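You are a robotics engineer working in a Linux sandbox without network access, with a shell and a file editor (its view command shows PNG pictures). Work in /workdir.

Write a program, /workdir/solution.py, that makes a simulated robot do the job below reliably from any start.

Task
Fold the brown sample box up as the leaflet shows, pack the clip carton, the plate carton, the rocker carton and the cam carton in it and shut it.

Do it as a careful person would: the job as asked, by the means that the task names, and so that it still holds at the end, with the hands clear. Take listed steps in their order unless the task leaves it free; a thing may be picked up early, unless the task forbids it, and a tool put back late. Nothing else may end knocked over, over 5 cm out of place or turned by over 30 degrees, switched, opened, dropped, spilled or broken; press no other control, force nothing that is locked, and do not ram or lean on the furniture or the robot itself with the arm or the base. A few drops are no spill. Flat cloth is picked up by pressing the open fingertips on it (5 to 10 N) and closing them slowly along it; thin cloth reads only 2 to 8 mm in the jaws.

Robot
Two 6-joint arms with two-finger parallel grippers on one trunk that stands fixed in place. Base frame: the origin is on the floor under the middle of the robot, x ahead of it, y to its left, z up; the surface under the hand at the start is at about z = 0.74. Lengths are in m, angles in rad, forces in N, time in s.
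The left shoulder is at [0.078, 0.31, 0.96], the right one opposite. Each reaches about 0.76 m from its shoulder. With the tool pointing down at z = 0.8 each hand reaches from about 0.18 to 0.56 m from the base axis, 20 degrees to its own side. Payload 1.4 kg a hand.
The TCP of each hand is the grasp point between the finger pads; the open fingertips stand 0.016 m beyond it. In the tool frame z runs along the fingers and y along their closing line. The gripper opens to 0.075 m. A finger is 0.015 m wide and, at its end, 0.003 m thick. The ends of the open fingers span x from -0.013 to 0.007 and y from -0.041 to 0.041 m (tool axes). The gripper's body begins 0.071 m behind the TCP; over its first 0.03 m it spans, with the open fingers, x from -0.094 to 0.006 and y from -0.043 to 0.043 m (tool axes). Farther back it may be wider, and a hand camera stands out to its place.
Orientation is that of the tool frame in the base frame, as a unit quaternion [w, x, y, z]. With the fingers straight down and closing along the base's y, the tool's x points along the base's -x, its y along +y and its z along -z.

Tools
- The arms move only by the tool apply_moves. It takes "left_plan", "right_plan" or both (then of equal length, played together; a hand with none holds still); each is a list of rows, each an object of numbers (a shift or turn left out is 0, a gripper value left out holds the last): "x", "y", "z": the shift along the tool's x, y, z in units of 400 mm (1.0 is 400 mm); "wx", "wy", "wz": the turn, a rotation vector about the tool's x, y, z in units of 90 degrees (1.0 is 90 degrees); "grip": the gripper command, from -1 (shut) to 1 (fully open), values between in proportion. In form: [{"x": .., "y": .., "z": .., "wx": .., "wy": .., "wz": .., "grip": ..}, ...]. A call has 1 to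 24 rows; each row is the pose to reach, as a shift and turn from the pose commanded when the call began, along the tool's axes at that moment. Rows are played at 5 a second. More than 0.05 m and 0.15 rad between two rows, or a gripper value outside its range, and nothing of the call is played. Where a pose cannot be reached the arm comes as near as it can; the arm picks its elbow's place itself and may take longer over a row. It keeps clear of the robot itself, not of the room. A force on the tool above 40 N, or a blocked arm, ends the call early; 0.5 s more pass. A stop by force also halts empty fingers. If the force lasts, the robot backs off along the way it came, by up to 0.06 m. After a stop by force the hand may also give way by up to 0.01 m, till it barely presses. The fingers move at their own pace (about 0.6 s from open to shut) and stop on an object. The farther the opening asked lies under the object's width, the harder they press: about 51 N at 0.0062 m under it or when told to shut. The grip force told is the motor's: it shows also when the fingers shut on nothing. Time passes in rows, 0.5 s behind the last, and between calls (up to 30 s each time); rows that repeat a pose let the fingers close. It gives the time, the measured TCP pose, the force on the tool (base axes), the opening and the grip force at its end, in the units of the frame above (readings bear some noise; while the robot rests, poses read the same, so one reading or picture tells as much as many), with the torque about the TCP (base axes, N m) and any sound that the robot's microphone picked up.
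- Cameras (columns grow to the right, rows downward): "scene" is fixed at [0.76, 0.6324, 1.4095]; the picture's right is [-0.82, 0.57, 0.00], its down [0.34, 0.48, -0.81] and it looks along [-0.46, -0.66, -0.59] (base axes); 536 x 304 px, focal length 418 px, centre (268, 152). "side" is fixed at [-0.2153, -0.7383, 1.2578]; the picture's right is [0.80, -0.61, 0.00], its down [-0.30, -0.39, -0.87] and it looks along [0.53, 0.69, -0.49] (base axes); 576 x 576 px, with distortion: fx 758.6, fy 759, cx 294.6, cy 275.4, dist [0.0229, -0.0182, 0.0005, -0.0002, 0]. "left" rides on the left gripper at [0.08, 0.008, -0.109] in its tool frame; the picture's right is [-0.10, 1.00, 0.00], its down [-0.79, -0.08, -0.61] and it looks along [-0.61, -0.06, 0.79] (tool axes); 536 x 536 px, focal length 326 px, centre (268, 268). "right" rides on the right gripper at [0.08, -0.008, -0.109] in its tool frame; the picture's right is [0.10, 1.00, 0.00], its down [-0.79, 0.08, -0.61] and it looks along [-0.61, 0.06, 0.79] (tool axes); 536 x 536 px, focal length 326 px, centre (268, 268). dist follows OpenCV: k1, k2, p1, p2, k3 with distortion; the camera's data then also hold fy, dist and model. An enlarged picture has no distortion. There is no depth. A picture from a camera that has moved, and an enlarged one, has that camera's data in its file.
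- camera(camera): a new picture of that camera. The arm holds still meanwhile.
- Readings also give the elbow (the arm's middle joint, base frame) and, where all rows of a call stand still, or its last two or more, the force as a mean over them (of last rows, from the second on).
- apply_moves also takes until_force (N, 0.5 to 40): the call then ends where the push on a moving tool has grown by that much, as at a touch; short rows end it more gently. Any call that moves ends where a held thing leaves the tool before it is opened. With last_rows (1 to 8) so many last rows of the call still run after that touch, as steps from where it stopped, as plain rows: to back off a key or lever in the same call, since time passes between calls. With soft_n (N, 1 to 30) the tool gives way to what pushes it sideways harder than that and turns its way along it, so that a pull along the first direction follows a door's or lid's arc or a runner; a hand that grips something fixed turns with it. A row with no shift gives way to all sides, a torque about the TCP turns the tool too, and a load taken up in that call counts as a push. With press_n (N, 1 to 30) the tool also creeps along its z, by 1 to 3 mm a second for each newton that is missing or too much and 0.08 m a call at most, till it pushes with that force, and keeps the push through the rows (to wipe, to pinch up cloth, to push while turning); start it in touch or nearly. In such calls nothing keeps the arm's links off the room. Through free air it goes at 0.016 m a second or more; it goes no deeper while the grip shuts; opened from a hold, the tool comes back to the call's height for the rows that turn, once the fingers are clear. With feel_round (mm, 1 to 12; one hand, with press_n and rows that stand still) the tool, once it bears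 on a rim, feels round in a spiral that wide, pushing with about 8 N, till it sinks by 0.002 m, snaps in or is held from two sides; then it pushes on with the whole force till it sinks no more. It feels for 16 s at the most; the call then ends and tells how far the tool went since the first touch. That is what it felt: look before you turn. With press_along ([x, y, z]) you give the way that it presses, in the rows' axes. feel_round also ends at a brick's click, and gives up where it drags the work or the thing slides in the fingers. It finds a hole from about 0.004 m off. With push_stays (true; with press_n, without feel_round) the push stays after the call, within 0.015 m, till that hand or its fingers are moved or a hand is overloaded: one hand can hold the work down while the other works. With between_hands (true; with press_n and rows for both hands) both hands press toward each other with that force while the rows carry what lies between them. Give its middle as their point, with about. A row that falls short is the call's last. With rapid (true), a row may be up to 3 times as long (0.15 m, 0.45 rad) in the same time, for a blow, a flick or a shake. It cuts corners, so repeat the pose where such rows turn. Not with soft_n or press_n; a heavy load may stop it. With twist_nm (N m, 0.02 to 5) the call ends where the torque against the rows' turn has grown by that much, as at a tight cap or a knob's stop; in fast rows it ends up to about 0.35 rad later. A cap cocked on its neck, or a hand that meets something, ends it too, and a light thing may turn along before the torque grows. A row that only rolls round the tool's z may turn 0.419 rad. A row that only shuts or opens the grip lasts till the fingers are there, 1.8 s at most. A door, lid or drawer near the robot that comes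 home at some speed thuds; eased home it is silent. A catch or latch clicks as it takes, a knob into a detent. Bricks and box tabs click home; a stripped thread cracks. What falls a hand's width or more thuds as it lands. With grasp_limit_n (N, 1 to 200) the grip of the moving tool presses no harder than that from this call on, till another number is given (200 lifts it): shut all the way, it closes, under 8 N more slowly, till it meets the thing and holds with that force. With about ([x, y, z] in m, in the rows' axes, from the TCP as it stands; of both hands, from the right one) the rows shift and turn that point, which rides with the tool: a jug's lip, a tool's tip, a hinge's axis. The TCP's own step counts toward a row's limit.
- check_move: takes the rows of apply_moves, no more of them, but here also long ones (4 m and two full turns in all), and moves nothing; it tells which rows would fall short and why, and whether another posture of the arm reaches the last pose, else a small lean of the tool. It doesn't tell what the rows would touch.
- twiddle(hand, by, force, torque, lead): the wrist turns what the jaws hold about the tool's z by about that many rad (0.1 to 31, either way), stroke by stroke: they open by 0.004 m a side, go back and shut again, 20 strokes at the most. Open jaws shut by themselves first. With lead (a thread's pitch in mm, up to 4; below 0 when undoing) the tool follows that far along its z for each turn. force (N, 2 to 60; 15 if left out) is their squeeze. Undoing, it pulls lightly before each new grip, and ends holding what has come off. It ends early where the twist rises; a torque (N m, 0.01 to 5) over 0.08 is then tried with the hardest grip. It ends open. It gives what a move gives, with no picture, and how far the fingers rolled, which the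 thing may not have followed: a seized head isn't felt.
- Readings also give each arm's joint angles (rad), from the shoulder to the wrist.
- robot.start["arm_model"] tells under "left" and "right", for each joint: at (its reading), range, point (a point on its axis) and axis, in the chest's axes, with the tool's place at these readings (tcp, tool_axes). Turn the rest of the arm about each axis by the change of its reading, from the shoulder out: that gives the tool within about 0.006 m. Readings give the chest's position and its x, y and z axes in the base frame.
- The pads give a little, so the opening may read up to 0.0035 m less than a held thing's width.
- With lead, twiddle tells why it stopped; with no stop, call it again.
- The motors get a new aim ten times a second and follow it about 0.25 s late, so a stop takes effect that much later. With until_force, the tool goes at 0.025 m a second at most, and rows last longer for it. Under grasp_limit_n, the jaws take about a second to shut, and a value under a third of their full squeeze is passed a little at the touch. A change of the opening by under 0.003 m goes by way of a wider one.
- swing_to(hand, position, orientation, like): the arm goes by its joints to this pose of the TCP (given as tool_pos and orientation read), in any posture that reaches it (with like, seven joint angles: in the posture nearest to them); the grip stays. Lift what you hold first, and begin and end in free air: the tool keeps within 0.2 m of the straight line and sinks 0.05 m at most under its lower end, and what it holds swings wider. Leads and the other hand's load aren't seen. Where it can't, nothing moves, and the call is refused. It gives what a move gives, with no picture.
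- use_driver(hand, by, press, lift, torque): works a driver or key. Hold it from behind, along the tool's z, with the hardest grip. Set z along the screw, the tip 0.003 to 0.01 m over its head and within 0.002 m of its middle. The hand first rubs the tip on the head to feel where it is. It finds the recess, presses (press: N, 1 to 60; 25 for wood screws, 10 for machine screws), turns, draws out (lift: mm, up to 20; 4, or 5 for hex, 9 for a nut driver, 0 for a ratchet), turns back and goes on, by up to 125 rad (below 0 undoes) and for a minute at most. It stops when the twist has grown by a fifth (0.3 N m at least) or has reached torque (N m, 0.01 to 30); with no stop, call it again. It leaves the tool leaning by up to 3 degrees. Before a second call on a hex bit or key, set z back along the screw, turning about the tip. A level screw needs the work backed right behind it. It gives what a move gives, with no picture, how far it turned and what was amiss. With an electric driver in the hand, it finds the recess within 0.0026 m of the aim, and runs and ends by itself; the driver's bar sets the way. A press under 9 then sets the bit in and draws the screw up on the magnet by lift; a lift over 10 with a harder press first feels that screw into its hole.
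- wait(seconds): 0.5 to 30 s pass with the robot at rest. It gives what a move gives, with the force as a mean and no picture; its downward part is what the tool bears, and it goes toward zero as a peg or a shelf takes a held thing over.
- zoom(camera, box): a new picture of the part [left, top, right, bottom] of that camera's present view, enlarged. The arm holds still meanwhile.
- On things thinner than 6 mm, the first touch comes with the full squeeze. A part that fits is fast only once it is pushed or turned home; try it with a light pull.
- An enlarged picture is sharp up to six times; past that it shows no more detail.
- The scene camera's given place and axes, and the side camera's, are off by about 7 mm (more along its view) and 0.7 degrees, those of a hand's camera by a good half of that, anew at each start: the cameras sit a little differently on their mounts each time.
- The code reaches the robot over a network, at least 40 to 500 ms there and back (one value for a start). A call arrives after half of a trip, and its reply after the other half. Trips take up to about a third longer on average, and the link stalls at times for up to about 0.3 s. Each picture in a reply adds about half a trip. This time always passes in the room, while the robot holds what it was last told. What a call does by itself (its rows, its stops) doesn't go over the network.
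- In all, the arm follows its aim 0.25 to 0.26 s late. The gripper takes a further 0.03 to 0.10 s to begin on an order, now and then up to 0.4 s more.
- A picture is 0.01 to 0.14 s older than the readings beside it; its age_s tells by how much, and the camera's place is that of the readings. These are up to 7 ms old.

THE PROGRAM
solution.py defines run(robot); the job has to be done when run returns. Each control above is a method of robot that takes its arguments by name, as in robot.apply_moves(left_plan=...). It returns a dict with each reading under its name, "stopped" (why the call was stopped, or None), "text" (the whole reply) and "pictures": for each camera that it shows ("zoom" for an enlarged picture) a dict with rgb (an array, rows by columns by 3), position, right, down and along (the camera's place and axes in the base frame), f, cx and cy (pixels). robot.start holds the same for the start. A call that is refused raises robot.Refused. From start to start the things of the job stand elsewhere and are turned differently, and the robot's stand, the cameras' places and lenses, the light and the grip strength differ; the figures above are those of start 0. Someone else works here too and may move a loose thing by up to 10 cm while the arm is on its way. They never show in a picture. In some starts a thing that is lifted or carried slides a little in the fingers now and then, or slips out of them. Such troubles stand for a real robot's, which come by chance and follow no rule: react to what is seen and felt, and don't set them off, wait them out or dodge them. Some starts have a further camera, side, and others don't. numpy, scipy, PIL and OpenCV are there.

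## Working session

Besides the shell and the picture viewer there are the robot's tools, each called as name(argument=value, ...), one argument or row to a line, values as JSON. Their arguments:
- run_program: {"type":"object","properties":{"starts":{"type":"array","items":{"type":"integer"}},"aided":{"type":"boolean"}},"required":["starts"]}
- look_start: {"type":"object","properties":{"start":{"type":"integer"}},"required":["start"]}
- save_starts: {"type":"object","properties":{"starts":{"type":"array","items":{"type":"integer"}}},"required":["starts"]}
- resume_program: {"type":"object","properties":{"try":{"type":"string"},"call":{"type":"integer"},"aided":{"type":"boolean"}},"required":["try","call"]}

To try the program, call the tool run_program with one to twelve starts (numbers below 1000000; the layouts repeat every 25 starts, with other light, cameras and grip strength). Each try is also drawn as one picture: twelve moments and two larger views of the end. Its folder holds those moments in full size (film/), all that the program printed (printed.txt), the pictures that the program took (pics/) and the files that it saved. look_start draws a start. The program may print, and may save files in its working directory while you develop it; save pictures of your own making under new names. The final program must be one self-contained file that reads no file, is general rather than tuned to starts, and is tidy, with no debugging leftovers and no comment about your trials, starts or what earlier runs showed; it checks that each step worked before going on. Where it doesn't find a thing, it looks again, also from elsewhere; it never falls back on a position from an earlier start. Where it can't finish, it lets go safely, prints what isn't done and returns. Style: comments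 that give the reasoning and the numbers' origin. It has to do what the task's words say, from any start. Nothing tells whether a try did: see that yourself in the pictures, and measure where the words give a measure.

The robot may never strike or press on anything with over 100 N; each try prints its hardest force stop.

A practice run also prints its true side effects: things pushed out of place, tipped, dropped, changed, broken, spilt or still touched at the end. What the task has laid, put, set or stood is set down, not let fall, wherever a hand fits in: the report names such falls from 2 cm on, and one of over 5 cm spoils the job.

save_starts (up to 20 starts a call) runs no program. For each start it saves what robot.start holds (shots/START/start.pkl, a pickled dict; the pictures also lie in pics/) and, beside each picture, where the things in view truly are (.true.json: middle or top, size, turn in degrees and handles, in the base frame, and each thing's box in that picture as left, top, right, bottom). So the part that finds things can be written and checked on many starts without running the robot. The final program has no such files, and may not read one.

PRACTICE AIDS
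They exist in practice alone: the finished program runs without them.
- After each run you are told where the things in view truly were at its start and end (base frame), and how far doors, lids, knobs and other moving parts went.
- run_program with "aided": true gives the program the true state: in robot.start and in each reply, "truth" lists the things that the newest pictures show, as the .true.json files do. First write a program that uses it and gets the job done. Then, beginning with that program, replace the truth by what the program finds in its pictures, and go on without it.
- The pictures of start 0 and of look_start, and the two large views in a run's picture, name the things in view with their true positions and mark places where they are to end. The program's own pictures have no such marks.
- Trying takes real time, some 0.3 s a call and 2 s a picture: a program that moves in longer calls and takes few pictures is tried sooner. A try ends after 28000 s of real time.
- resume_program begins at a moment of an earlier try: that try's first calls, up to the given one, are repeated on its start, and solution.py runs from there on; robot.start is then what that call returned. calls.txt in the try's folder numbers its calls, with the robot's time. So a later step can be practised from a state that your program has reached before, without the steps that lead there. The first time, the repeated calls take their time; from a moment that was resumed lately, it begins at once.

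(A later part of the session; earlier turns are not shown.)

run_program(
  starts=[203,208,211,213,215,217,218,219,220,222,223,246],
  aided=true,
)

```text
start 203: the program ran to its end; ended at 1466 s after 862 calls; force stops 2, the hardest at 40 N; side effects: none; picture: runs/073_start203/film.png
truly, at the start (base frame, m): brown sample box middle [0.295, -0.117, 0.741], turned 119.0 degrees; clip carton middle [0.612, -0.006, 0.75], turned 136.0 degrees; brown sample box inside top [0.294, -0.118, 0.743], turned 119.0 degrees; plate carton middle [0.389, 0.11, 0.75], turned -55.0 degrees; rocker carton middle [0.489, 0.144, 0.75], turned 148.0 degrees; cam carton middle [0.522, 0.076, 0.75], turned 50.0 degrees; brown sample box left side middle [0.343, -0.204, 0.741], turned to 0.0 degrees (shut 90.0, open 0.0); brown sample box left front ear middle [0.432, -0.155, 0.741], turned to -0.0 degrees (shut 90.0, open 0.0); brown sample box front wall middle [0.382, -0.069, 0.741], turned to -0.0 degrees (shut 90.0, open 0.0); brown sample box right front ear middle [0.337, 0.019, 0.741], turned to -0.0 degrees (shut 90.0, open 0.0); brown sample box left back ear middle [0.256, -0.251, 0.741], turned to 0.0 degrees (shut 90.0, open 0.0); brown sample box wall top middle [0.405, -0.057, 0.741], turned to -0.0 degrees (shut 90.0, open 0.0); brown sample box back wall middle [0.208, -0.164, 0.741], turned to -0.0 degrees (shut 90.0, open 0.0); leaflet middle [0.447, -0.387, 0.873], turned -137.0 degrees; brown sample box inner wall middle [0.427, -0.044, 0.741], turned to 0.0 degrees (shut 90.0, open 0.0); brown sample box right side middle [0.247, -0.03, 0.741], turned to 0.0 degrees (shut 90.0, open 0.0)
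truly, at the end (base frame, m): brown sample box middle [0.401, 0.092, 0.741], turned -153.0 degrees; clip carton middle [0.413, 0.132, 0.753], turned -151.0 degrees; brown sample box inside top [0.401, 0.09, 0.743], turned -153.0 degrees; plate carton middle [0.358, 0.104, 0.753], turned 27.0 degrees; rocker carton middle [0.387, 0.051, 0.753], turned -153.0 degrees; cam carton middle [0.442, 0.081, 0.753], turned 27.0 degrees; leaflet middle [0.448, -0.388, 0.873], turned -137.0 degrees; brown sample box wall top middle [0.367, 0.157, 0.787], turned to 78.9 degrees (shut 90.0, open 0.0); brown sample box left front ear middle [0.41, 0.179, 0.764], turned to 89.6 degrees (shut 90.0, open 0.0); brown sample box front wall middle [0.365, 0.16, 0.764], turned to 89.5 degrees (shut 90.0, open 0.0); brown sample box inner wall middle [0.369, 0.154, 0.766], turned to 100.0 degrees (shut 90.0, open 0.0); brown sample box lid flap middle [0.371, 0.15, 0.765], turned to 86.1 degrees (shut 90.0, open 0.0); brown sample box right front ear middle [0.324, 0.135, 0.764], turned to 89.6 degrees (shut 90.0, open 0.0); brown sample box lid middle [0.404, 0.086, 0.785], turned to 93.6 degrees (shut 90.0, open 0.0); brown sample box left side middle [0.469, 0.127, 0.764], turned to 89.4 degrees (shut 90.0, open 0.0); brown sample box left lid wing middle [0.466, 0.121, 0.768], turned to 90.7 degrees (shut 90.0, open 0.0)
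truly, parts that move: brown sample box left side turns from 90 (shut) to 0 (open) degrees: 0 at the start, 0 to 132 on the way, 89.4 at the end; brown sample box left front ear turns from 90 (shut) to 0 (open) degrees: -0 at the start, -0 to 160.7 on the way, 89.6 at the end; brown sample box front wall turns from 90 (shut) to 0 (open) degrees: -0 at the start, -0.1 to 92.8 on the way, 89.5 at the end; brown sample box right front ear turns from 90 (shut) to 0 (open) degrees: -0 at the start, -0.4 to 172 on the way, 89.6 at the end; brown sample box left back ear turns from 90 (shut) to 0 (open) degrees: 0 at the start, 0 to 172 on the way, 90.4 at the end; brown sample box wall top turns from 90 (shut) to 0 (open) degrees: -0 at the start, -0.1 to 93.9 on the way, 78.9 at the end; brown sample box back wall turns from 90 (shut) to 0 (open) degrees: -0 at the start, -0.3 to 87.7 on the way, 87.7 at the end; brown sample box inner wall turns from 90 (shut) to 0 (open) degrees: 0 at the start, -0.7 to 107.9 on the way, 100 at the end
Setback at the right side: stopped in row 2 (right hand): the force on the tool passed its limit at 40 N (the readings are from after the stop); the commanded pose is now the measured one
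Setback at the right side: stopped in row 17 (right hand): the force on the tool passed its limit at 40 N (the readings are from after the stop); the commanded pose is now the measured one
Setback at the plate carton: the plate carton is not in the jaws
The box is folded, packed and shut.

start 208: the program ran to its end; ended at 1409 s after 810 calls; force stops 1, the hardest at 40 N; side effects: none; picture: runs/073_start208/film.png
truly, at the start (base frame, m): brown sample box middle [0.444, -0.187, 0.741], turned 164.0 degrees; clip carton middle [0.335, 0.229, 0.75], turned -11.0 degrees; brown sample box inside top [0.444, -0.188, 0.743], turned 164.0 degrees; plate carton middle [0.541, 0.131, 0.75], turned 107.0 degrees; rocker carton middle [0.372, 0.135, 0.75], turned 18.0 degrees; cam carton middle [0.5, 0.032, 0.75], turned -20.0 degrees; brown sample box right side middle [0.349, -0.16, 0.741], turned to 0.0 degrees (shut 90.0, open 0.0); brown sample box right front ear middle [0.376, -0.062, 0.741], turned to -0.0 degrees (shut 90.0, open 0.0); brown sample box right back ear middle [0.322, -0.255, 0.741], turned to 0.0 degrees (shut 90.0, open 0.0); cap nut middle [0.365, 0.35, 0.748], turned -90.0 degrees; brown sample box front wall middle [0.471, -0.091, 0.741], turned to -0.0 degrees (shut 90.0, open 0.0); dimmer knob middle [0.43, 0.35, 0.747], turned -90.0 degrees; brown sample box wall top middle [0.478, -0.066, 0.741], turned to -0.0 degrees (shut 90.0, open 0.0); rocker middle [0.505, 0.303, 0.747], turned -84.0 degrees; brown sample box inner wall middle [0.485, -0.042, 0.741], turned to 0.0 degrees (shut 90.0, open 0.0); brown sample box back wall middle [0.417, -0.282, 0.741], turned to -0.0 degrees (shut 90.0, open 0.0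)
truly, at the end (base frame, m): brown sample box middle [0.373, -0.172, 0.741], turned -174.0 degrees; clip carton middle [0.402, -0.142, 0.753], turned 7.0 degrees; brown sample box inside top [0.373, -0.174, 0.743], turned -174.0 degrees; plate carton middle [0.339, -0.148, 0.753], turned -173.0 degrees; rocker carton middle [0.339, -0.208, 0.753], turned 6.0 degrees; cam carton middle [0.409, -0.205, 0.753], turned -173.0 degrees; cap nut middle [0.365, 0.35, 0.748], turned -90.0 degrees; cap nut middle [0.365, 0.41, 0.748], turned -90.0 degrees; brown sample box right back ear middle [0.33, -0.251, 0.764], turned to 89.5 degrees (shut 90.0, open 0.0); brown sample box back wall middle [0.381, -0.25, 0.764], turned to 87.2 degrees (shut 90.0, open 0.0); dimmer knob middle [0.43, 0.35, 0.747], turned -90.0 degrees; lamp lens middle [0.43, 0.41, 0.746], turned -90.0 degrees; brown sample box left back ear middle [0.432, -0.24, 0.764], turned to 89.7 degrees (shut 90.0, open 0.0); brown sample box lid middle [0.374, -0.179, 0.787], turned to 92.2 degrees (shut 90.0, open 0.0); brown sample box right lid wing middle [0.302, -0.184, 0.77], turned to 90.8 degrees (shut 90.0, open 0.0); brown sample box right side middle [0.296, -0.181, 0.764], turned to 89.2 degrees (shut 90.0, open 0.0)
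truly, parts that move: brown sample box right side turns from 90 (shut) to 0 (open) degrees: 0 at the start, 0 to 134.9 on the way, 89.2 at the end; brown sample box right front ear turns from 90 (shut) to 0 (open) degrees: -0 at the start, -1.1 to 164.5 on the way, 89.6 at the end; brown sample box right back ear turns from 90 (shut) to 0 (open) degrees: 0 at the start, -0.9 to 172 on the way, 89.5 at the end; brown sample box front wall turns from 90 (shut) to 0 (open) degrees: -0 at the start, -0.1 to 92.7 on the way, 89.4 at the end; brown sample box wall top turns from 90 (shut) to 0 (open) degrees: -0 at the start, -0.1 to 96.9 on the way, 80 at the end; brown sample box inner wall turns from 90 (shut) to 0 (open) degrees: 0 at the start, -0.1 to 106.1 on the way, 98.9 at the end; brown sample box back wall turns from 90 (shut) to 0 (open) degrees: -0 at the start, -0.2 to 87.2 on the way, 87.2 at the end; brown sample box right lid wing turns from 90 (shut) to 0 (open) degrees: 0 at the start, 0 to 132.3 on the way, 90.8 at the end
Setback at the right side: stopped in row 6 (right hand): the force on the tool passed its limit at 40 N (the readings are from after the stop); the commanded pose is now the measured one
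Setback at the left back ear: the box has been moved
The box is folded, packed and shut.

start 211: the program ran to its end; ended at 948 s after 509 calls; force stops 0; side effects: none; picture: runs/073_start211/film.png
truly, at the start (base frame, m): brown sample box middle [0.326, -0.135, 0.741], turned 179.0 degrees; clip carton middle [0.424, 0.205, 0.75], turned -6.0 degrees; brown sample box inside top [0.326, -0.136, 0.743], turned 179.0 degrees; plate carton middle [0.568, 0.138, 0.75], turned 155.0 degrees; rocker carton middle [0.296, 0.133, 0.75], turned -175.0 degrees; cam carton middle [0.393, 0.101, 0.75], turned -72.0 degrees; rocker middle [0.405, 0.303, 0.747], turned -84.0 degrees; rocker middle [0.405, 0.359, 0.747], turned -94.0 degrees; dimmer knob middle [0.33, 0.35, 0.747], turned -90.0 degrees; cap nut middle [0.265, 0.35, 0.748], turned -90.0 degrees; rocker middle [0.405, 0.415, 0.747], turned -87.0 degrees; lamp lens middle [0.33, 0.41, 0.746], turned -90.0 degrees; earth bar middle [0.485, 0.375, 0.747], turned -86.0 degrees; brown sample box right front ear middle [0.228, -0.032, 0.741], turned to -0.0 degrees (shut 90.0, open 0.0); brown sample box right side middle [0.227, -0.133, 0.741], turned to 0.0 degrees (shut 90.0, open 0.0); brown sample box front wall middle [0.327, -0.035, 0.741], turned to -0.0 degrees (shut 90.0, open 0.0)
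truly, at the end (base frame, m): brown sample box middle [0.364, -0.127, 0.741], turned 159.0 degrees; clip carton middle [0.424, 0.205, 0.75], turned -6.0 degrees; brown sample box inside top [0.363, -0.129, 0.743], turned 159.0 degrees; plate carton middle [0.568, 0.138, 0.75], turned 155.0 degrees; rocker carton middle [0.296, 0.133, 0.75], turned -175.0 degrees; cam carton middle [0.316, 0.251, 0.75], turned 0.0 degrees; dimmer knob middle [0.33, 0.35, 0.747], turned -90.0 degrees; lamp lens middle [0.33, 0.41, 0.746], turned -90.0 degrees; cap nut middle [0.265, 0.35, 0.748], turned -90.0 degrees; cap nut middle [0.265, 0.41, 0.748], turned -90.0 degrees; brown sample box lid flap middle [0.262, -0.391, 0.742], turned to 0.0 degrees (shut 90.0, open 0.0); brown sample box left lid wing middle [0.377, -0.343, 0.742], turned to 0.4 degrees (shut 90.0, open 0.0); rocker middle [0.405, 0.359, 0.747], turned -94.0 degrees; brown sample box lid middle [0.294, -0.308, 0.742], turned to -0.0 degrees (shut 90.0, open 0.0); rocker middle [0.405, 0.415, 0.747], turned -87.0 degrees; rocker middle [0.405, 0.303, 0.747], turned -84.0 degrees
truly, parts that move: brown sample box right front ear turns from 90 (shut) to 0 (open) degrees: -0 at the start, -2.2 to 166.8 on the way, 87.7 at the end; brown sample box right side turns from 90 (shut) to 0 (open) degrees: 0 at the start, 0 to 136.2 on the way, 81 at the end; brown sample box front wall turns from 90 (shut) to 0 (open) degrees: -0 at the start, -0.1 to 91.7 on the way, 52.1 at the end; brown sample box inner wall turns from 90 (shut) to 0 (open) degrees: 0 at the start, -0.3 to 123.6 on the way, 69 at the end; brown sample box wall top turns from 90 (shut) to 0 (open) degrees: -0 at the start, -0.1 to 74.4 on the way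, 41.3 at the end; brown sample box left back ear turns from 90 (shut) to 0 (open) degrees: 0 at the start, 0 to 172 on the way, 93.4 at the end; brown sample box back wall turns from 90 (shut) to 0 (open) degrees: -0 at the start, -0.1 to 5.1 on the way, 0 at the end; brown sample box left lid wing turns from 90 (shut) to 0 (open) degrees: 0 at the start, 0 to 0.4 on the way, 0.4 at the end
Setback at the front wall: the fingers did not get to their place (over)
Not done: the clip carton is not packed; the plate carton is not packed; the rocker carton is not packed; the cam carton is not packed; the front wall is not folded home; the right lid wing is not folded home; the left lid wing is not folded home; the lid flap is not folded home; the back wall is not folded home; the lid is not folded home

start 213: the program ran to its end; ended at 1576 s after 801 calls; force stops 0; side effects: none; picture: runs/073_start213/film.png
truly, at the start (base frame, m): brown sample box middle [0.391, -0.2, 0.741], turned -177.0 degrees; clip carton middle [0.417, 0.218, 0.75], turned -76.0 degrees; brown sample box inside top [0.391, -0.201, 0.743], turned -177.0 degrees; plate carton middle [0.458, 0.067, 0.75], turned 16.0 degrees; rocker carton middle [0.572, 0.124, 0.75], turned -51.0 degrees; cam carton middle [0.33, 0.174, 0.75], turned -157.0 degrees; brown sample box right front ear middle [0.286, -0.104, 0.741], turned to -0.0 degrees (shut 90.0, open 0.0); brown sample box front wall middle [0.385, -0.101, 0.741], turned to -0.0 degrees (shut 90.0, open 0.0); brown sample box right side middle [0.292, -0.205, 0.741], turned to 0.0 degrees (shut 90.0, open 0.0); brown sample box wall top middle [0.384, -0.075, 0.741], turned to 0.0 degrees (shut 90.0, open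 0.0); brown sample box inner wall middle [0.382, -0.049, 0.741], turned to 0.0 degrees (shut 90.0, open 0.0); brown sample box left front ear middle [0.484, -0.092, 0.741], turned to -0.0 degrees (shut 90.0, open 0.0); brown sample box right back ear middle [0.298, -0.304, 0.741], turned to 0.0 degrees (shut 90.0, open 0.0); cap nut middle [0.365, 0.35, 0.748], turned -90.0 degrees; brown sample box left side middle [0.49, -0.194, 0.741], turned to 0.0 degrees (shut 90.0, open 0.0); brown sample box back wall middle [0.397, -0.299, 0.741], turned to -0.0 degrees (shut 90.0, open 0.0)
truly, at the end (base frame, m): brown sample box middle [0.345, -0.163, 0.741], turned -164.0 degrees; clip carton middle [0.326, -0.204, 0.753], turned -165.0 degrees; brown sample box inside top [0.345, -0.165, 0.743], turned -164.0 degrees; plate carton middle [0.308, -0.143, 0.753], turned -163.0 degrees; rocker carton middle [0.391, -0.18, 0.753], turned -164.0 degrees; cam carton middle [0.371, -0.128, 0.753], turned 17.0 degrees; cap nut middle [0.365, 0.35, 0.748], turned -90.0 degrees; cap nut middle [0.365, 0.41, 0.748], turned -90.0 degrees; brown sample box right back ear middle [0.316, -0.248, 0.764], turned to 89.4 degrees (shut 90.0, open 0.0); brown sample box back wall middle [0.367, -0.238, 0.764], turned to 87.5 degrees (shut 90.0, open 0.0); dimmer knob middle [0.43, 0.35, 0.747], turned -90.0 degrees; lamp lens middle [0.43, 0.41, 0.746], turned -90.0 degrees; brown sample box left back ear middle [0.415, -0.219, 0.764], turned to 89.5 degrees (shut 90.0, open 0.0); brown sample box lid middle [0.347, -0.17, 0.786], turned to 92.6 degrees (shut 90.0, open 0.0); brown sample box right lid wing middle [0.277, -0.187, 0.769], turned to 90.8 degrees (shut 90.0, open 0.0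); brown sample box right side middle [0.271, -0.185, 0.764], turned to 89.1 degrees (shut 90.0, open 0.0)
truly, parts that move: brown sample box right front ear turns from 90 (shut) to 0 (open) degrees: -0 at the start, -1.3 to 167 on the way, 89.6 at the end; brown sample box front wall turns from 90 (shut) to 0 (open) degrees: -0 at the start, -0.1 to 92.4 on the way, 89.4 at the end; brown sample box right side turns from 90 (shut) to 0 (open) degrees: 0 at the start, 0 to 127.5 on the way, 89.1 at the end; brown sample box wall top turns from 90 (shut) to 0 (open) degrees: 0 at the start, -0.1 to 86.1 on the way, 85.7 at the end; brown sample box inner wall turns from 90 (shut) to 0 (open) degrees: 0 at the start, 0 to 122.6 on the way, 93.4 at the end; brown sample box left front ear turns from 90 (shut) to 0 (open) degrees: -0 at the start, -0 to 166.7 on the way, 89.6 at the end; brown sample box right back ear turns from 90 (shut) to 0 (open) degrees: 0 at the start, -1.3 to 172 on the way, 89.4 at the end; brown sample box left side turns from 90 (shut) to 0 (open) degrees: 0 at the start, 0 to 117.5 on the way, 89.2 at the end
Setback: the views of the blank disagree; it may have been moved
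Setback at the left side: the box has been moved
The box is folded, packed and shut.

start 215: the program ran to its end; ended at 498 s after 386 calls; force stops 0; side effects: none; picture: runs/073_start215/film.png
truly, at the start (base frame, m): brown sample box middle [0.287, -0.12, 0.741], turned 123.0 degrees; clip carton middle [0.455, 0.035, 0.75], turned 109.0 degrees; brown sample box inside top [0.286, -0.12, 0.743], turned 123.0 degrees; plate carton middle [0.548, 0.073, 0.75], turned 143.0 degrees; rocker carton middle [0.631, 0.092, 0.75], turned -37.0 degrees; cam carton middle [0.56, -0.068, 0.75], turned 140.0 degrees; brown sample box left side middle [0.342, -0.202, 0.741], turned to 0.0 degrees (shut 90.0, open 0.0); brown sample box left front ear middle [0.427, -0.147, 0.741], turned to -0.0 degrees (shut 90.0, open 0.0); leaflet middle [0.498, -0.332, 0.873], turned -135.0 degrees; brown sample box left back ear middle [0.259, -0.256, 0.741], turned to 0.0 degrees (shut 90.0, open 0.0); brown sample box front wall middle [0.371, -0.065, 0.741], turned to -0.0 degrees (shut 90.0, open 0.0); brown sample box wall top middle [0.392, -0.051, 0.741], turned to -0.0 degrees (shut 90.0, open 0.0); brown sample box back wall middle [0.204, -0.174, 0.741], turned to -0.0 degrees (shut 90.0, open 0.0); brown sample box inner wall middle [0.414, -0.037, 0.741], turned to 0.0 degrees (shut 90.0, open 0.0); brown sample box right side middle [0.233, -0.037, 0.741], turned to 0.0 degrees (shut 90.0, open 0.0); brown sample box right front ear middle [0.318, 0.019, 0.741], turned to -0.0 degrees (shut 90.0, open 0.0)
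truly, at the end (base frame, m): brown sample box middle [0.287, -0.12, 0.741], turned 123.0 degrees; clip carton middle [0.455, 0.035, 0.75], turned 109.0 degrees; brown sample box inside top [0.286, -0.12, 0.743], turned 123.0 degrees; plate carton middle [0.548, 0.073, 0.75], turned 143.0 degrees; rocker carton middle [0.631, 0.092, 0.75], turned -37.0 degrees; cam carton middle [0.56, -0.068, 0.75], turned 140.0 degrees; leaflet middle [0.498, -0.332, 0.873], turned -135.0 degrees; brown sample box left back ear middle [0.259, -0.256, 0.741], turned to 0.0 degrees (shut 90.0, open 0.0); brown sample box left lid wing middle [0.172, -0.301, 0.741], turned to 0.0 degrees (shut 90.0, open 0.0); brown sample box left side middle [0.342, -0.202, 0.741], turned to 0.0 degrees (shut 90.0, open 0.0); brown sample box back wall middle [0.204, -0.174, 0.741], turned to -0.0 degrees (shut 90.0, open 0.0); brown sample box lid middle [0.126, -0.225, 0.741], turned to 0.0 degrees (shut 90.0, open 0.0); brown sample box left front ear middle [0.427, -0.147, 0.741], turned to -0.0 degrees (shut 90.0, open 0.0); brown sample box lid flap middle [0.051, -0.274, 0.741], turned to 0.0 degrees (shut 90.0, open 0.0); cap nut middle [0.612, 0.308, 0.748], turned -135.0 degrees; brown sample box front wall middle [0.371, -0.065, 0.741], turned to -0.0 degrees (shut 90.0, open 0.0)
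truly, parts that move: brown sample box left side turns from 90 (shut) to 0 (open) degrees: 0 at the start, 0 to 0 on the way, 0 at the end; brown sample box left front ear turns from 90 (shut) to 0 (open) degrees: -0 at the start, -0 to -0 on the way, -0 at the end; brown sample box left back ear turns from 90 (shut) to 0 (open) degrees: 0 at the start, 0 to 0 on the way, 0 at the end; brown sample box front wall turns from 90 (shut) to 0 (open) degrees: -0 at the start, -0 to -0 on the way, -0 at the end; brown sample box wall top turns from 90 (shut) to 0 (open) degrees: -0 at the start, -0 to -0 on the way, -0 at the end; brown sample box back wall turns from 90 (shut) to 0 (open) degrees: -0 at the start, -0 to -0 on the way, -0 at the end; brown sample box inner wall turns from 90 (shut) to 0 (open) degrees: 0 at the start, 0 to 0 on the way, 0 at the end; brown sample box right side turns from 90 (shut) to 0 (open) degrees: 0 at the start, 0 to 0 on the way, 0 at the end
Setback: the views of the blank disagree; it may have been moved
Setback: the views of the blank disagree; it may have been moved
Setback: the views of the blank disagree; it may have been moved
Setback: the views of the blank disagree; it may have been moved
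Setback: the views of the blank disagree; it may have been moved
Setback: the views of the blank disagree; it may have been moved
Not done: the clip carton is not packed; the plate carton is not packed; the rocker carton is not packed; the cam carton is not packed; the right side is not folded home; the left side is not folded home; the left back ear is not folded home; the right back ear is not folded home; the left front ear is not folded home; the right front ear is not folded home; the inner wall is not folded home; the front wall is not folded home; the right lid wing is not folded home; the left lid wing is not folded home; the lid flap is not folded home; the back wall is not folded home; the lid is not folded home

start 217: the program ran to its end; ended at 2240 s after 1261 calls; force stops 0; side effects: none; picture: runs/073_start217/film.png
truly, at the start (base frame, m): brown sample box middle [0.362, -0.13, 0.741], turned 109.0 degrees; clip carton middle [0.672, -0.092, 0.75], turned 47.0 degrees; brown sample box inside top [0.36, -0.131, 0.743], turned 109.0 degrees; plate carton middle [0.589, -0.076, 0.75], turned 131.0 degrees; rocker carton middle [0.701, 0.075, 0.75], turned -40.0 degrees; cam carton middle [0.6, 0.084, 0.75], turned 87.0 degrees; brown sample box left side middle [0.394, -0.224, 0.741], turned to -0.0 degrees (shut 90.0, open 0.0); brown sample box left back ear middle [0.3, -0.255, 0.741], turned to 0.0 degrees (shut 90.0, open 0.0); brown sample box back wall middle [0.268, -0.162, 0.741], turned to -0.0 degrees (shut 90.0, open 0.0); brown sample box front wall middle [0.456, -0.098, 0.741], turned to -0.0 degrees (shut 90.0, open 0.0); brown sample box left front ear middle [0.49, -0.191, 0.741], turned to -0.0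 degrees (shut 90.0, open 0.0); brown sample box right side middle [0.33, -0.036, 0.741], turned to -0.0 degrees (shut 90.0, open 0.0); brown sample box wall top middle [0.481, -0.09, 0.741], turned to -0.0 degrees (shut 90.0, open 0.0); brown sample box right back ear middle [0.237, -0.068, 0.741], turned to 0.0 degrees (shut 90.0, open 0.0); brown sample box left lid wing middle [0.205, -0.277, 0.741], turned to 0.0 degrees (shut 90.0, open 0.0); brown sample box lid middle [0.179, -0.192, 0.741], turned to -0.0 degrees (shut 90.0, open 0.0)
truly, at the end (base frame, m): brown sample box middle [0.387, -0.043, 0.741], turned -164.0 degrees; clip carton middle [0.42, -0.073, 0.753], turned 9.0 degrees; brown sample box inside top [0.387, -0.045, 0.743], turned -164.0 degrees; plate carton middle [0.363, -0.087, 0.753], turned 15.0 degrees; rocker carton middle [0.408, -0.008, 0.753], turned 15.0 degrees; cam carton middle [0.343, -0.03, 0.753], turned 15.0 degrees; leaflet middle [0.476, -0.45, 0.873], turned -145.0 degrees; brown sample box right lid wing middle [0.336, -0.124, 0.843], turned to 90.6 degrees (shut 90.0, open 0.0); brown sample box lid middle [0.409, -0.121, 0.845], turned to 55.8 degrees (shut 90.0, open 0.0); brown sample box lid flap middle [0.4, -0.087, 0.926], turned to 24.9 degrees (shut 90.0, open 0.0); brown sample box right back ear middle [0.358, -0.128, 0.764], turned to 88.5 degrees (shut 90.0, open 0.0); brown sample box back wall middle [0.412, -0.13, 0.76], turned to 52.8 degrees (shut 90.0, open 0.0); brown sample box left lid wing middle [0.474, -0.085, 0.843], turned to 89.8 degrees (shut 90.0, open 0.0); brown sample box left back ear middle [0.457, -0.1, 0.764], turned to 88.7 degrees (shut 90.0, open 0.0); brown sample box right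 side middle [0.313, -0.065, 0.764], turned to 88.9 degrees (shut 90.0, open 0.0); brown sample box wall top middle [0.366, 0.027, 0.787], turned to 77.2 degrees (shut 90.0, open 0.0)
truly, parts that move: brown sample box left side turns from 90 (shut) to 0 (open) degrees: -0 at the start, -0 to 122.3 on the way, 89.1 at the end; brown sample box left back ear turns from 90 (shut) to 0 (open) degrees: 0 at the start, 0 to 172 on the way, 88.7 at the end; brown sample box back wall turns from 90 (shut) to 0 (open) degrees: -0 at the start, -0.5 to 86.1 on the way, 52.8 at the end; brown sample box front wall turns from 90 (shut) to 0 (open) degrees: -0 at the start, -0.3 to 91.9 on the way, 89.5 at the end; brown sample box left front ear turns from 90 (shut) to 0 (open) degrees: -0 at the start, -0 to 163.5 on the way, 89.6 at the end; brown sample box right side turns from 90 (shut) to 0 (open) degrees: -0 at the start, -0 to 134.7 on the way, 88.9 at the end; brown sample box wall top turns from 90 (shut) to 0 (open) degrees: -0 at the start, -0.1 to 79.5 on the way, 77.2 at the end; brown sample box right back ear turns from 90 (shut) to 0 (open) degrees: 0 at the start, -0.5 to 172 on the way, 88.5 at the end
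Setback at the plate carton: stopped (right hand): the held thing left the tool; the commanded pose is now the measured one
Setback at the front wall: the fingers did not get to their place (over)
Setback at the cam carton: the fingers did not get to their place (down)
Setback at the rocker carton: the fingers did not get to their place (down)
Setback at the rocker carton: the fingers did not get to their place (down)
Setback at the lid: the fingers did not get to their place (wings)
Not done: the lid is not folded home

start 218: the program ran to its end; ended at 1792 s after 936 calls; force stops 4, the hardest at 40 N; side effects: none; picture: runs/073_start218/film.png
truly, at the start (base frame, m): brown sample box middle [0.269, -0.16, 0.741], turned 107.0 degrees; clip carton middle [0.497, 0.141, 0.75], turned -170.0 degrees; brown sample box inside top [0.268, -0.16, 0.743], turned 107.0 degrees; plate carton middle [0.576, 0.069, 0.75], turned 51.0 degrees; rocker carton middle [0.381, 0.095, 0.75], turned -169.0 degrees; cam carton middle [0.457, -0.018, 0.75], turned 41.0 degrees; brown sample box front wall middle [0.364, -0.131, 0.741], turned to -0.0 degrees (shut 90.0, open 0.0); brown sample box wall top middle [0.389, -0.123, 0.741], turned to 0.0 degrees (shut 90.0, open 0.0); brown sample box inner wall middle [0.413, -0.116, 0.741], turned to 0.0 degrees (shut 90.0, open 0.0); brown sample box left front ear middle [0.395, -0.225, 0.741], turned to -0.0 degrees (shut 90.0, open 0.0); leaflet middle [0.488, -0.309, 0.873], turned -137.0 degrees; brown sample box left side middle [0.298, -0.255, 0.741], turned to 0.0 degrees (shut 90.0, open 0.0); brown sample box right front ear middle [0.338, -0.035, 0.741], turned to -0.0 degrees (shut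 90.0, open 0.0); brown sample box right side middle [0.24, -0.065, 0.741], turned to 0.0 degrees (shut 90.0, open 0.0); brown sample box back wall middle [0.174, -0.188, 0.741], turned to -0.0 degrees (shut 90.0, open 0.0); brown sample box left back ear middle [0.203, -0.283, 0.741], turned to 0.0 degrees (shut 90.0, open 0.0)
truly, at the end (base frame, m): brown sample box middle [0.324, -0.029, 0.741], turned 171.0 degrees; clip carton middle [0.355, -0.067, 0.753], turned 171.0 degrees; brown sample box inside top [0.324, -0.031, 0.743], turned 171.0 degrees; plate carton middle [0.358, -0.012, 0.753], turned -10.0 degrees; rocker carton middle [0.291, -0.002, 0.753], turned 172.0 degrees; cam carton middle [0.287, -0.059, 0.753], turned 171.0 degrees; leaflet middle [0.492, -0.315, 0.873], turned -137.0 degrees; brown sample box back wall middle [0.312, -0.106, 0.764], turned to 87.5 degrees (shut 90.0, open 0.0); brown sample box left back ear middle [0.364, -0.109, 0.764], turned to 91.5 degrees (shut 90.0, open 0.0); brown sample box right back ear middle [0.262, -0.093, 0.764], turned to 91.6 degrees (shut 90.0, open 0.0); cap nut middle [0.612, 0.308, 0.748], turned -135.0 degrees; brown sample box lid middle [0.323, -0.036, 0.787], turned to 92.5 degrees (shut 90.0, open 0.0); brown sample box wall top middle [0.335, 0.043, 0.787], turned to 80.0 degrees (shut 90.0, open 0.0); brown sample box right front ear middle [0.288, 0.051, 0.764], turned to 89.6 degrees (shut 90.0, open 0.0); brown sample box left lid wing middle [0.395, -0.044, 0.769], turned to 90.6 degrees (shut 90.0, open 0.0); brown sample box front wall middle [0.336, 0.047, 0.764], turned to 89.4 degrees (shut 90.0, open 0.0)
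truly, parts that move: brown sample box front wall turns from 90 (shut) to 0 (open) degrees: -0 at the start, -0.1 to 94.5 on the way, 89.4 at the end; brown sample box wall top turns from 90 (shut) to 0 (open) degrees: 0 at the start, -0.1 to 83.9 on the way, 80 at the end; brown sample box inner wall turns from 90 (shut) to 0 (open) degrees: 0 at the start, 0 to 129.5 on the way, 99 at the end; brown sample box left front ear turns from 90 (shut) to 0 (open) degrees: -0 at the start, -0.8 to 168.2 on the way, 89.6 at the end; brown sample box left side turns from 90 (shut) to 0 (open) degrees: 0 at the start, 0 to 121.7 on the way, 89.2 at the end; brown sample box right front ear turns from 90 (shut) to 0 (open) degrees: -0 at the start, -0.2 to 169.3 on the way, 89.6 at the end; brown sample box right side turns from 90 (shut) to 0 (open) degrees: 0 at the start, 0 to 130.4 on the way, 89.2 at the end; brown sample box back wall turns from 90 (shut) to 0 (open) degrees: -0 at the start, -1 to 87.5 on the way, 87.5 at the end
Setback at the right side: stopped in row 18 (right hand): the force on the tool passed its limit at 40 N (the readings are from after the stop); the commanded pose is now the measured one
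Setback at the left side: stopped in row 3 (right hand): the force on the tool passed its limit at 40 N (the readings are from after the stop); the commanded pose is now the measured one
Setback at the right lid wing: stopped in row 4 (right hand): the force on the tool passed its limit at 40 N (the readings are from after the stop); the commanded pose is now the measured one
Setback at the right lid wing: stopped in row 3 (right hand): the force on the tool passed its limit at 40 N (the readings are from after the stop); the commanded pose is now the measured one
Setback at the rocker carton: the box has been moved
The box is folded, packed and shut.

start 219: the program ran to its end; ended at 1766 s after 966 calls; force stops 6, the hardest at 40 N; side effects: none; picture: runs/073_start219/film.png
truly, at the start (base frame, m): brown sample box middle [0.29, -0.101, 0.741], turned 121.0 degrees; clip carton middle [0.6, 0.234, 0.75], turned 161.0 degrees; brown sample box inside top [0.289, -0.102, 0.743], turned 121.0 degrees; plate carton middle [0.503, 0.085, 0.75], turned 7.0 degrees; rocker carton middle [0.567, 0.145, 0.75], turned 55.0 degrees; cam carton middle [0.437, 0.171, 0.75], turned 115.0 degrees; brown sample box left side middle [0.341, -0.186, 0.741], turned to 0.0 degrees (shut 90.0, open 0.0); brown sample box front wall middle [0.376, -0.051, 0.741], turned to -0.0 degrees (shut 90.0, open 0.0); brown sample box back wall middle [0.205, -0.152, 0.741], turned to -0.0 degrees (shut 90.0, open 0.0); brown sample box left front ear middle [0.428, -0.135, 0.741], turned to -0.0 degrees (shut 90.0, open 0.0); brown sample box wall top middle [0.398, -0.037, 0.741], turned to -0.0 degrees (shut 90.0, open 0.0); brown sample box right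 side middle [0.24, -0.016, 0.741], turned to 0.0 degrees (shut 90.0, open 0.0); brown sample box left back ear middle [0.256, -0.236, 0.741], turned to 0.0 degrees (shut 90.0, open 0.0); brown sample box inner wall middle [0.42, -0.024, 0.741], turned to 0.0 degrees (shut 90.0, open 0.0); brown sample box right front ear middle [0.328, 0.036, 0.741], turned to -0.0 degrees (shut 90.0, open 0.0); brown sample box right back ear middle [0.155, -0.066, 0.741], turned to 0.0 degrees (shut 90.0, open 0.0)
truly, at the end (base frame, m): brown sample box middle [0.359, 0.011, 0.741], turned 177.0 degrees; clip carton middle [0.395, 0.027, 0.753], turned 176.0 degrees; brown sample box inside top [0.359, 0.009, 0.743], turned 177.0 degrees; plate carton middle [0.328, 0.03, 0.753], turned -4.0 degrees; rocker carton middle [0.383, -0.028, 0.753], turned -3.0 degrees; cam carton middle [0.326, -0.026, 0.753], turned -4.0 degrees; leaflet middle [0.473, -0.348, 0.873], turned -139.0 degrees; brown sample box wall top middle [0.363, 0.084, 0.787], turned to 79.6 degrees (shut 90.0, open 0.0); brown sample box front wall middle [0.363, 0.088, 0.764], turned to 89.5 degrees (shut 90.0, open 0.0); brown sample box inner wall middle [0.362, 0.081, 0.766], turned to 99.4 degrees (shut 90.0, open 0.0); brown sample box lid flap middle [0.362, 0.076, 0.763], turned to 84.7 degrees (shut 90.0, open 0.0); brown sample box left front ear middle [0.411, 0.082, 0.764], turned to 89.6 degrees (shut 90.0, open 0.0); brown sample box back wall middle [0.355, -0.067, 0.764], turned to 87.4 degrees (shut 90.0, open 0.0); cap nut middle [0.612, 0.308, 0.748], turned -135.0 degrees; brown sample box right back ear middle [0.304, -0.06, 0.764], turned to 89.5 degrees (shut 90.0, open 0.0); cap nut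 middle [0.654, 0.35, 0.748], turned -135.0 degrees
truly, parts that move: brown sample box left side turns from 90 (shut) to 0 (open) degrees: 0 at the start, 0 to 127 on the way, 89.6 at the end; brown sample box front wall turns from 90 (shut) to 0 (open) degrees: -0 at the start, -0.1 to 91.9 on the way, 89.5 at the end; brown sample box back wall turns from 90 (shut) to 0 (open) degrees: -0 at the start, -0.7 to 87.4 on the way, 87.4 at the end; brown sample box left front ear turns from 90 (shut) to 0 (open) degrees: -0 at the start, -0.3 to 167.1 on the way, 89.6 at the end; brown sample box wall top turns from 90 (shut) to 0 (open) degrees: -0 at the start, -0.2 to 79.6 on the way, 79.6 at the end; brown sample box right side turns from 90 (shut) to 0 (open) degrees: 0 at the start, 0 to 128.3 on the way, 89.6 at the end; brown sample box left back ear turns from 90 (shut) to 0 (open) degrees: 0 at the start, 0 to 172 on the way, 89.5 at the end; brown sample box inner wall turns from 90 (shut) to 0 (open) degrees: 0 at the start, 0 to 122.5 on the way, 99.4 at the end
Setback at the right side: stopped in row 6 (right hand): the force on the tool passed its limit at 40 N (the readings are from after the stop); the commanded pose is now the measured one
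Setback at the right side: stopped in row 6 (right hand): the force on the tool passed its limit at 40 N (the readings are from after the stop); the commanded pose is now the measured one
Setback at the right side: stopped in row 6 (right hand): the force on the tool passed its limit at 40 N (the readings are from after the stop); the commanded pose is now the measured one
Setback at the right lid wing: stopped in row 2 (right hand): the force on the tool passed its limit at 40 N (the readings are from after the stop); the commanded pose is now the measured one
Setback at the right lid wing: stopped in row 3 (right hand): the force on the tool passed its limit at 40 N (the readings are from after the stop); the commanded pose is now the measured one
Setback at the right lid wing: stopped in row 3 (right hand): the force on the tool passed its limit at 40 N (the readings are from after the stop); the commanded pose is now the measured one
The box is folded, packed and shut.

start 220: the program ran to its end; ended at 1547 s after 918 calls; force stops 0; side effects: none; picture: runs/073_start220/film.png
truly, at the start (base frame, m): brown sample box middle [0.289, -0.036, 0.741], turned 135.0 degrees; clip carton middle [0.666, 0.061, 0.75], turned -11.0 degrees; brown sample box inside top [0.288, -0.037, 0.743], turned 135.0 degrees; plate carton middle [0.533, 0.108, 0.75], turned -151.0 degrees; rocker carton middle [0.631, 0.185, 0.75], turned 161.0 degrees; cam carton middle [0.449, 0.168, 0.75], turned 164.0 degrees; brown sample box left side middle [0.359, -0.106, 0.741], turned to 0.0 degrees (shut 90.0, open 0.0); brown sample box left back ear middle [0.289, -0.175, 0.741], turned to 0.0 degrees (shut 90.0, open 0.0); brown sample box back wall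 middle [0.219, -0.106, 0.741], turned to -0.0 degrees (shut 90.0, open 0.0); brown sample box left front ear middle [0.431, -0.034, 0.741], turned to -0.0 degrees (shut 90.0, open 0.0); brown sample box front wall middle [0.36, 0.035, 0.741], turned to -0.0 degrees (shut 90.0, open 0.0); brown sample box right front ear middle [0.292, 0.106, 0.741], turned to -0.0 degrees (shut 90.0, open 0.0); brown sample box left lid wing middle [0.213, -0.237, 0.741], turned to 0.0 degrees (shut 90.0, open 0.0); brown sample box right side middle [0.219, 0.035, 0.741], turned to -0.0 degrees (shut 90.0, open 0.0); brown sample box wall top middle [0.378, 0.053, 0.741], turned to -0.0 degrees (shut 90.0, open 0.0); brown sample box lid middle [0.152, -0.172, 0.741], turned to 0.0 degrees (shut 90.0, open 0.0)
truly, at the end (base frame, m): brown sample box middle [0.341, 0.029, 0.741], turned 178.0 degrees; clip carton middle [0.308, -0.001, 0.753], turned 0.0 degrees; brown sample box inside top [0.341, 0.028, 0.743], turned 178.0 degrees; plate carton middle [0.369, 0.054, 0.753], turned 178.0 degrees; rocker carton middle [0.364, -0.004, 0.753], turned 178.0 degrees; cam carton middle [0.306, 0.057, 0.753], turned 179.0 degrees; leaflet middle [0.538, -0.238, 0.873], turned -135.0 degrees; brown sample box wall top middle [0.343, 0.103, 0.787], turned to 80.5 degrees (shut 90.0, open 0.0); brown sample box front wall middle [0.343, 0.106, 0.764], turned to 89.4 degrees (shut 90.0, open 0.0); brown sample box right front ear middle [0.295, 0.104, 0.764], turned to 89.6 degrees (shut 90.0, open 0.0); brown sample box inner wall middle [0.343, 0.099, 0.765], turned to 98.5 degrees (shut 90.0, open 0.0); brown sample box lid flap middle [0.342, 0.094, 0.764], turned to 85.1 degrees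 (shut 90.0, open 0.0); brown sample box left front ear middle [0.391, 0.101, 0.764], turned to 89.6 degrees (shut 90.0, open 0.0); brown sample box back wall middle [0.339, -0.048, 0.764], turned to 87.3 degrees (shut 90.0, open 0.0); brown sample box right back ear middle [0.288, -0.043, 0.764], turned to 89.4 degrees (shut 90.0, open 0.0); brown sample box left back ear middle [0.39, -0.046, 0.764], turned to 89.4 degrees (shut 90.0, open 0.0)
truly, parts that move: brown sample box left side turns from 90 (shut) to 0 (open) degrees: 0 at the start, 0 to 117.6 on the way, 89.9 at the end; brown sample box left back ear turns from 90 (shut) to 0 (open) degrees: 0 at the start, 0 to 172 on the way, 89.4 at the end; brown sample box back wall turns from 90 (shut) to 0 (open) degrees: -0 at the start, -0.4 to 87.3 on the way, 87.3 at the end; brown sample box left front ear turns from 90 (shut) to 0 (open) degrees: -0 at the start, -0 to 163.6 on the way, 89.6 at the end; brown sample box front wall turns from 90 (shut) to 0 (open) degrees: -0 at the start, -0.3 to 93 on the way, 89.4 at the end; brown sample box right front ear turns from 90 (shut) to 0 (open) degrees: -0 at the start, -3 to 171 on the way, 89.6 at the end; brown sample box left lid wing turns from 90 (shut) to 0 (open) degrees: 0 at the start, 0 to 132 on the way, 91.5 at the end; brown sample box right side turns from 90 (shut) to 0 (open) degrees: -0 at the start, -0 to 134 on the way, 89.7 at the end
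Setback at the cam carton: no clear way for the right arm
Setback at the cam carton: no clear way for the right arm
The box is folded, packed and shut.

start 222: the program ran to its end; ended at 1820 s after 1137 calls; force stops 2, the hardest at 40 N; side effects: none; picture: runs/073_start222/film.png
truly, at the start (base frame, m): brown sample box middle [0.259, -0.196, 0.741], turned 143.0 degrees; clip carton middle [0.58, 0.009, 0.75], turned 39.0 degrees; brown sample box inside top [0.258, -0.197, 0.743], turned 143.0 degrees; plate carton middle [0.534, 0.145, 0.75], turned 163.0 degrees; rocker carton middle [0.461, 0.028, 0.75], turned -7.0 degrees; cam carton middle [0.389, 0.122, 0.75], turned 11.0 degrees; brown sample box front wall middle [0.318, -0.116, 0.741], turned to -0.0 degrees (shut 90.0, open 0.0); brown sample box wall top middle [0.334, -0.095, 0.741], turned to -0.0 degrees (shut 90.0, open 0.0); brown sample box inner wall middle [0.349, -0.075, 0.741], turned to 0.0 degrees (shut 90.0, open 0.0); brown sample box left front ear middle [0.399, -0.173, 0.741], turned to -0.0 degrees (shut 90.0, open 0.0); brown sample box right front ear middle [0.24, -0.055, 0.741], turned to -0.0 degrees (shut 90.0, open 0.0); leaflet middle [0.476, -0.288, 0.873], turned -131.0 degrees; brown sample box left side middle [0.339, -0.255, 0.741], turned to 0.0 degrees (shut 90.0, open 0.0); brown sample box right side middle [0.18, -0.137, 0.741], turned to 0.0 degrees (shut 90.0, open 0.0); brown sample box back wall middle [0.2, -0.275, 0.741], turned to -0.0 degrees (shut 90.0, open 0.0); brown sample box left back ear middle [0.28, -0.334, 0.741], turned to 0.0 degrees (shut 90.0, open 0.0)
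truly, at the end (base frame, m): brown sample box middle [0.36, 0.003, 0.741], turned 179.0 degrees; clip carton middle [0.393, -0.033, 0.753], turned 0.0 degrees; brown sample box inside top [0.36, 0.001, 0.743], turned 179.0 degrees; plate carton middle [0.394, 0.025, 0.753], turned 179.0 degrees; rocker carton middle [0.324, -0.03, 0.753], turned -2.0 degrees; cam carton middle [0.33, 0.026, 0.753], turned 179.0 degrees; leaflet middle [0.476, -0.288, 0.873], turned -131.0 degrees; brown sample box wall top middle [0.361, 0.076, 0.787], turned to 77.4 degrees (shut 90.0, open 0.0); cap nut middle [0.576, 0.272, 0.748], turned -135.0 degrees; brown sample box back wall middle [0.359, -0.075, 0.764], turned to 87.2 degrees (shut 90.0, open 0.0); brown sample box front wall middle [0.361, 0.08, 0.764], turned to 89.5 degrees (shut 90.0, open 0.0); brown sample box right front ear middle [0.313, 0.077, 0.764], turned to 89.6 degrees (shut 90.0, open 0.0); brown sample box right back ear middle [0.308, -0.07, 0.764], turned to 89.4 degrees (shut 90.0, open 0.0); brown sample box inner wall middle [0.361, 0.072, 0.766], turned to 101.4 degrees (shut 90.0, open 0.0); brown sample box lid flap middle [0.361, 0.068, 0.767], turned to 86.2 degrees (shut 90.0, open 0.0); brown sample box left back ear middle [0.41, -0.071, 0.764], turned to 89.3 degrees (shut 90.0, open 0.0)
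truly, parts that move: brown sample box front wall turns from 90 (shut) to 0 (open) degrees: -0 at the start, -0.1 to 91.8 on the way, 89.5 at the end; brown sample box wall top turns from 90 (shut) to 0 (open) degrees: -0 at the start, -0.2 to 79.5 on the way, 77.4 at the end; brown sample box inner wall turns from 90 (shut) to 0 (open) degrees: 0 at the start, 0 to 122.4 on the way, 101.4 at the end; brown sample box left front ear turns from 90 (shut) to 0 (open) degrees: -0 at the start, -0.1 to 165.3 on the way, 89.6 at the end; brown sample box right front ear turns from 90 (shut) to 0 (open) degrees: -0 at the start, -1.9 to 172 on the way, 89.6 at the end; brown sample box left side turns from 90 (shut) to 0 (open) degrees: 0 at the start, 0 to 134.2 on the way, 89.3 at the end; brown sample box right side turns from 90 (shut) to 0 (open) degrees: 0 at the start, 0 to 132.5 on the way, 89.8 at the end; brown sample box back wall turns from 90 (shut) to 0 (open) degrees: -0 at the start, -0.3 to 87.2 on the way, 87.2 at the end
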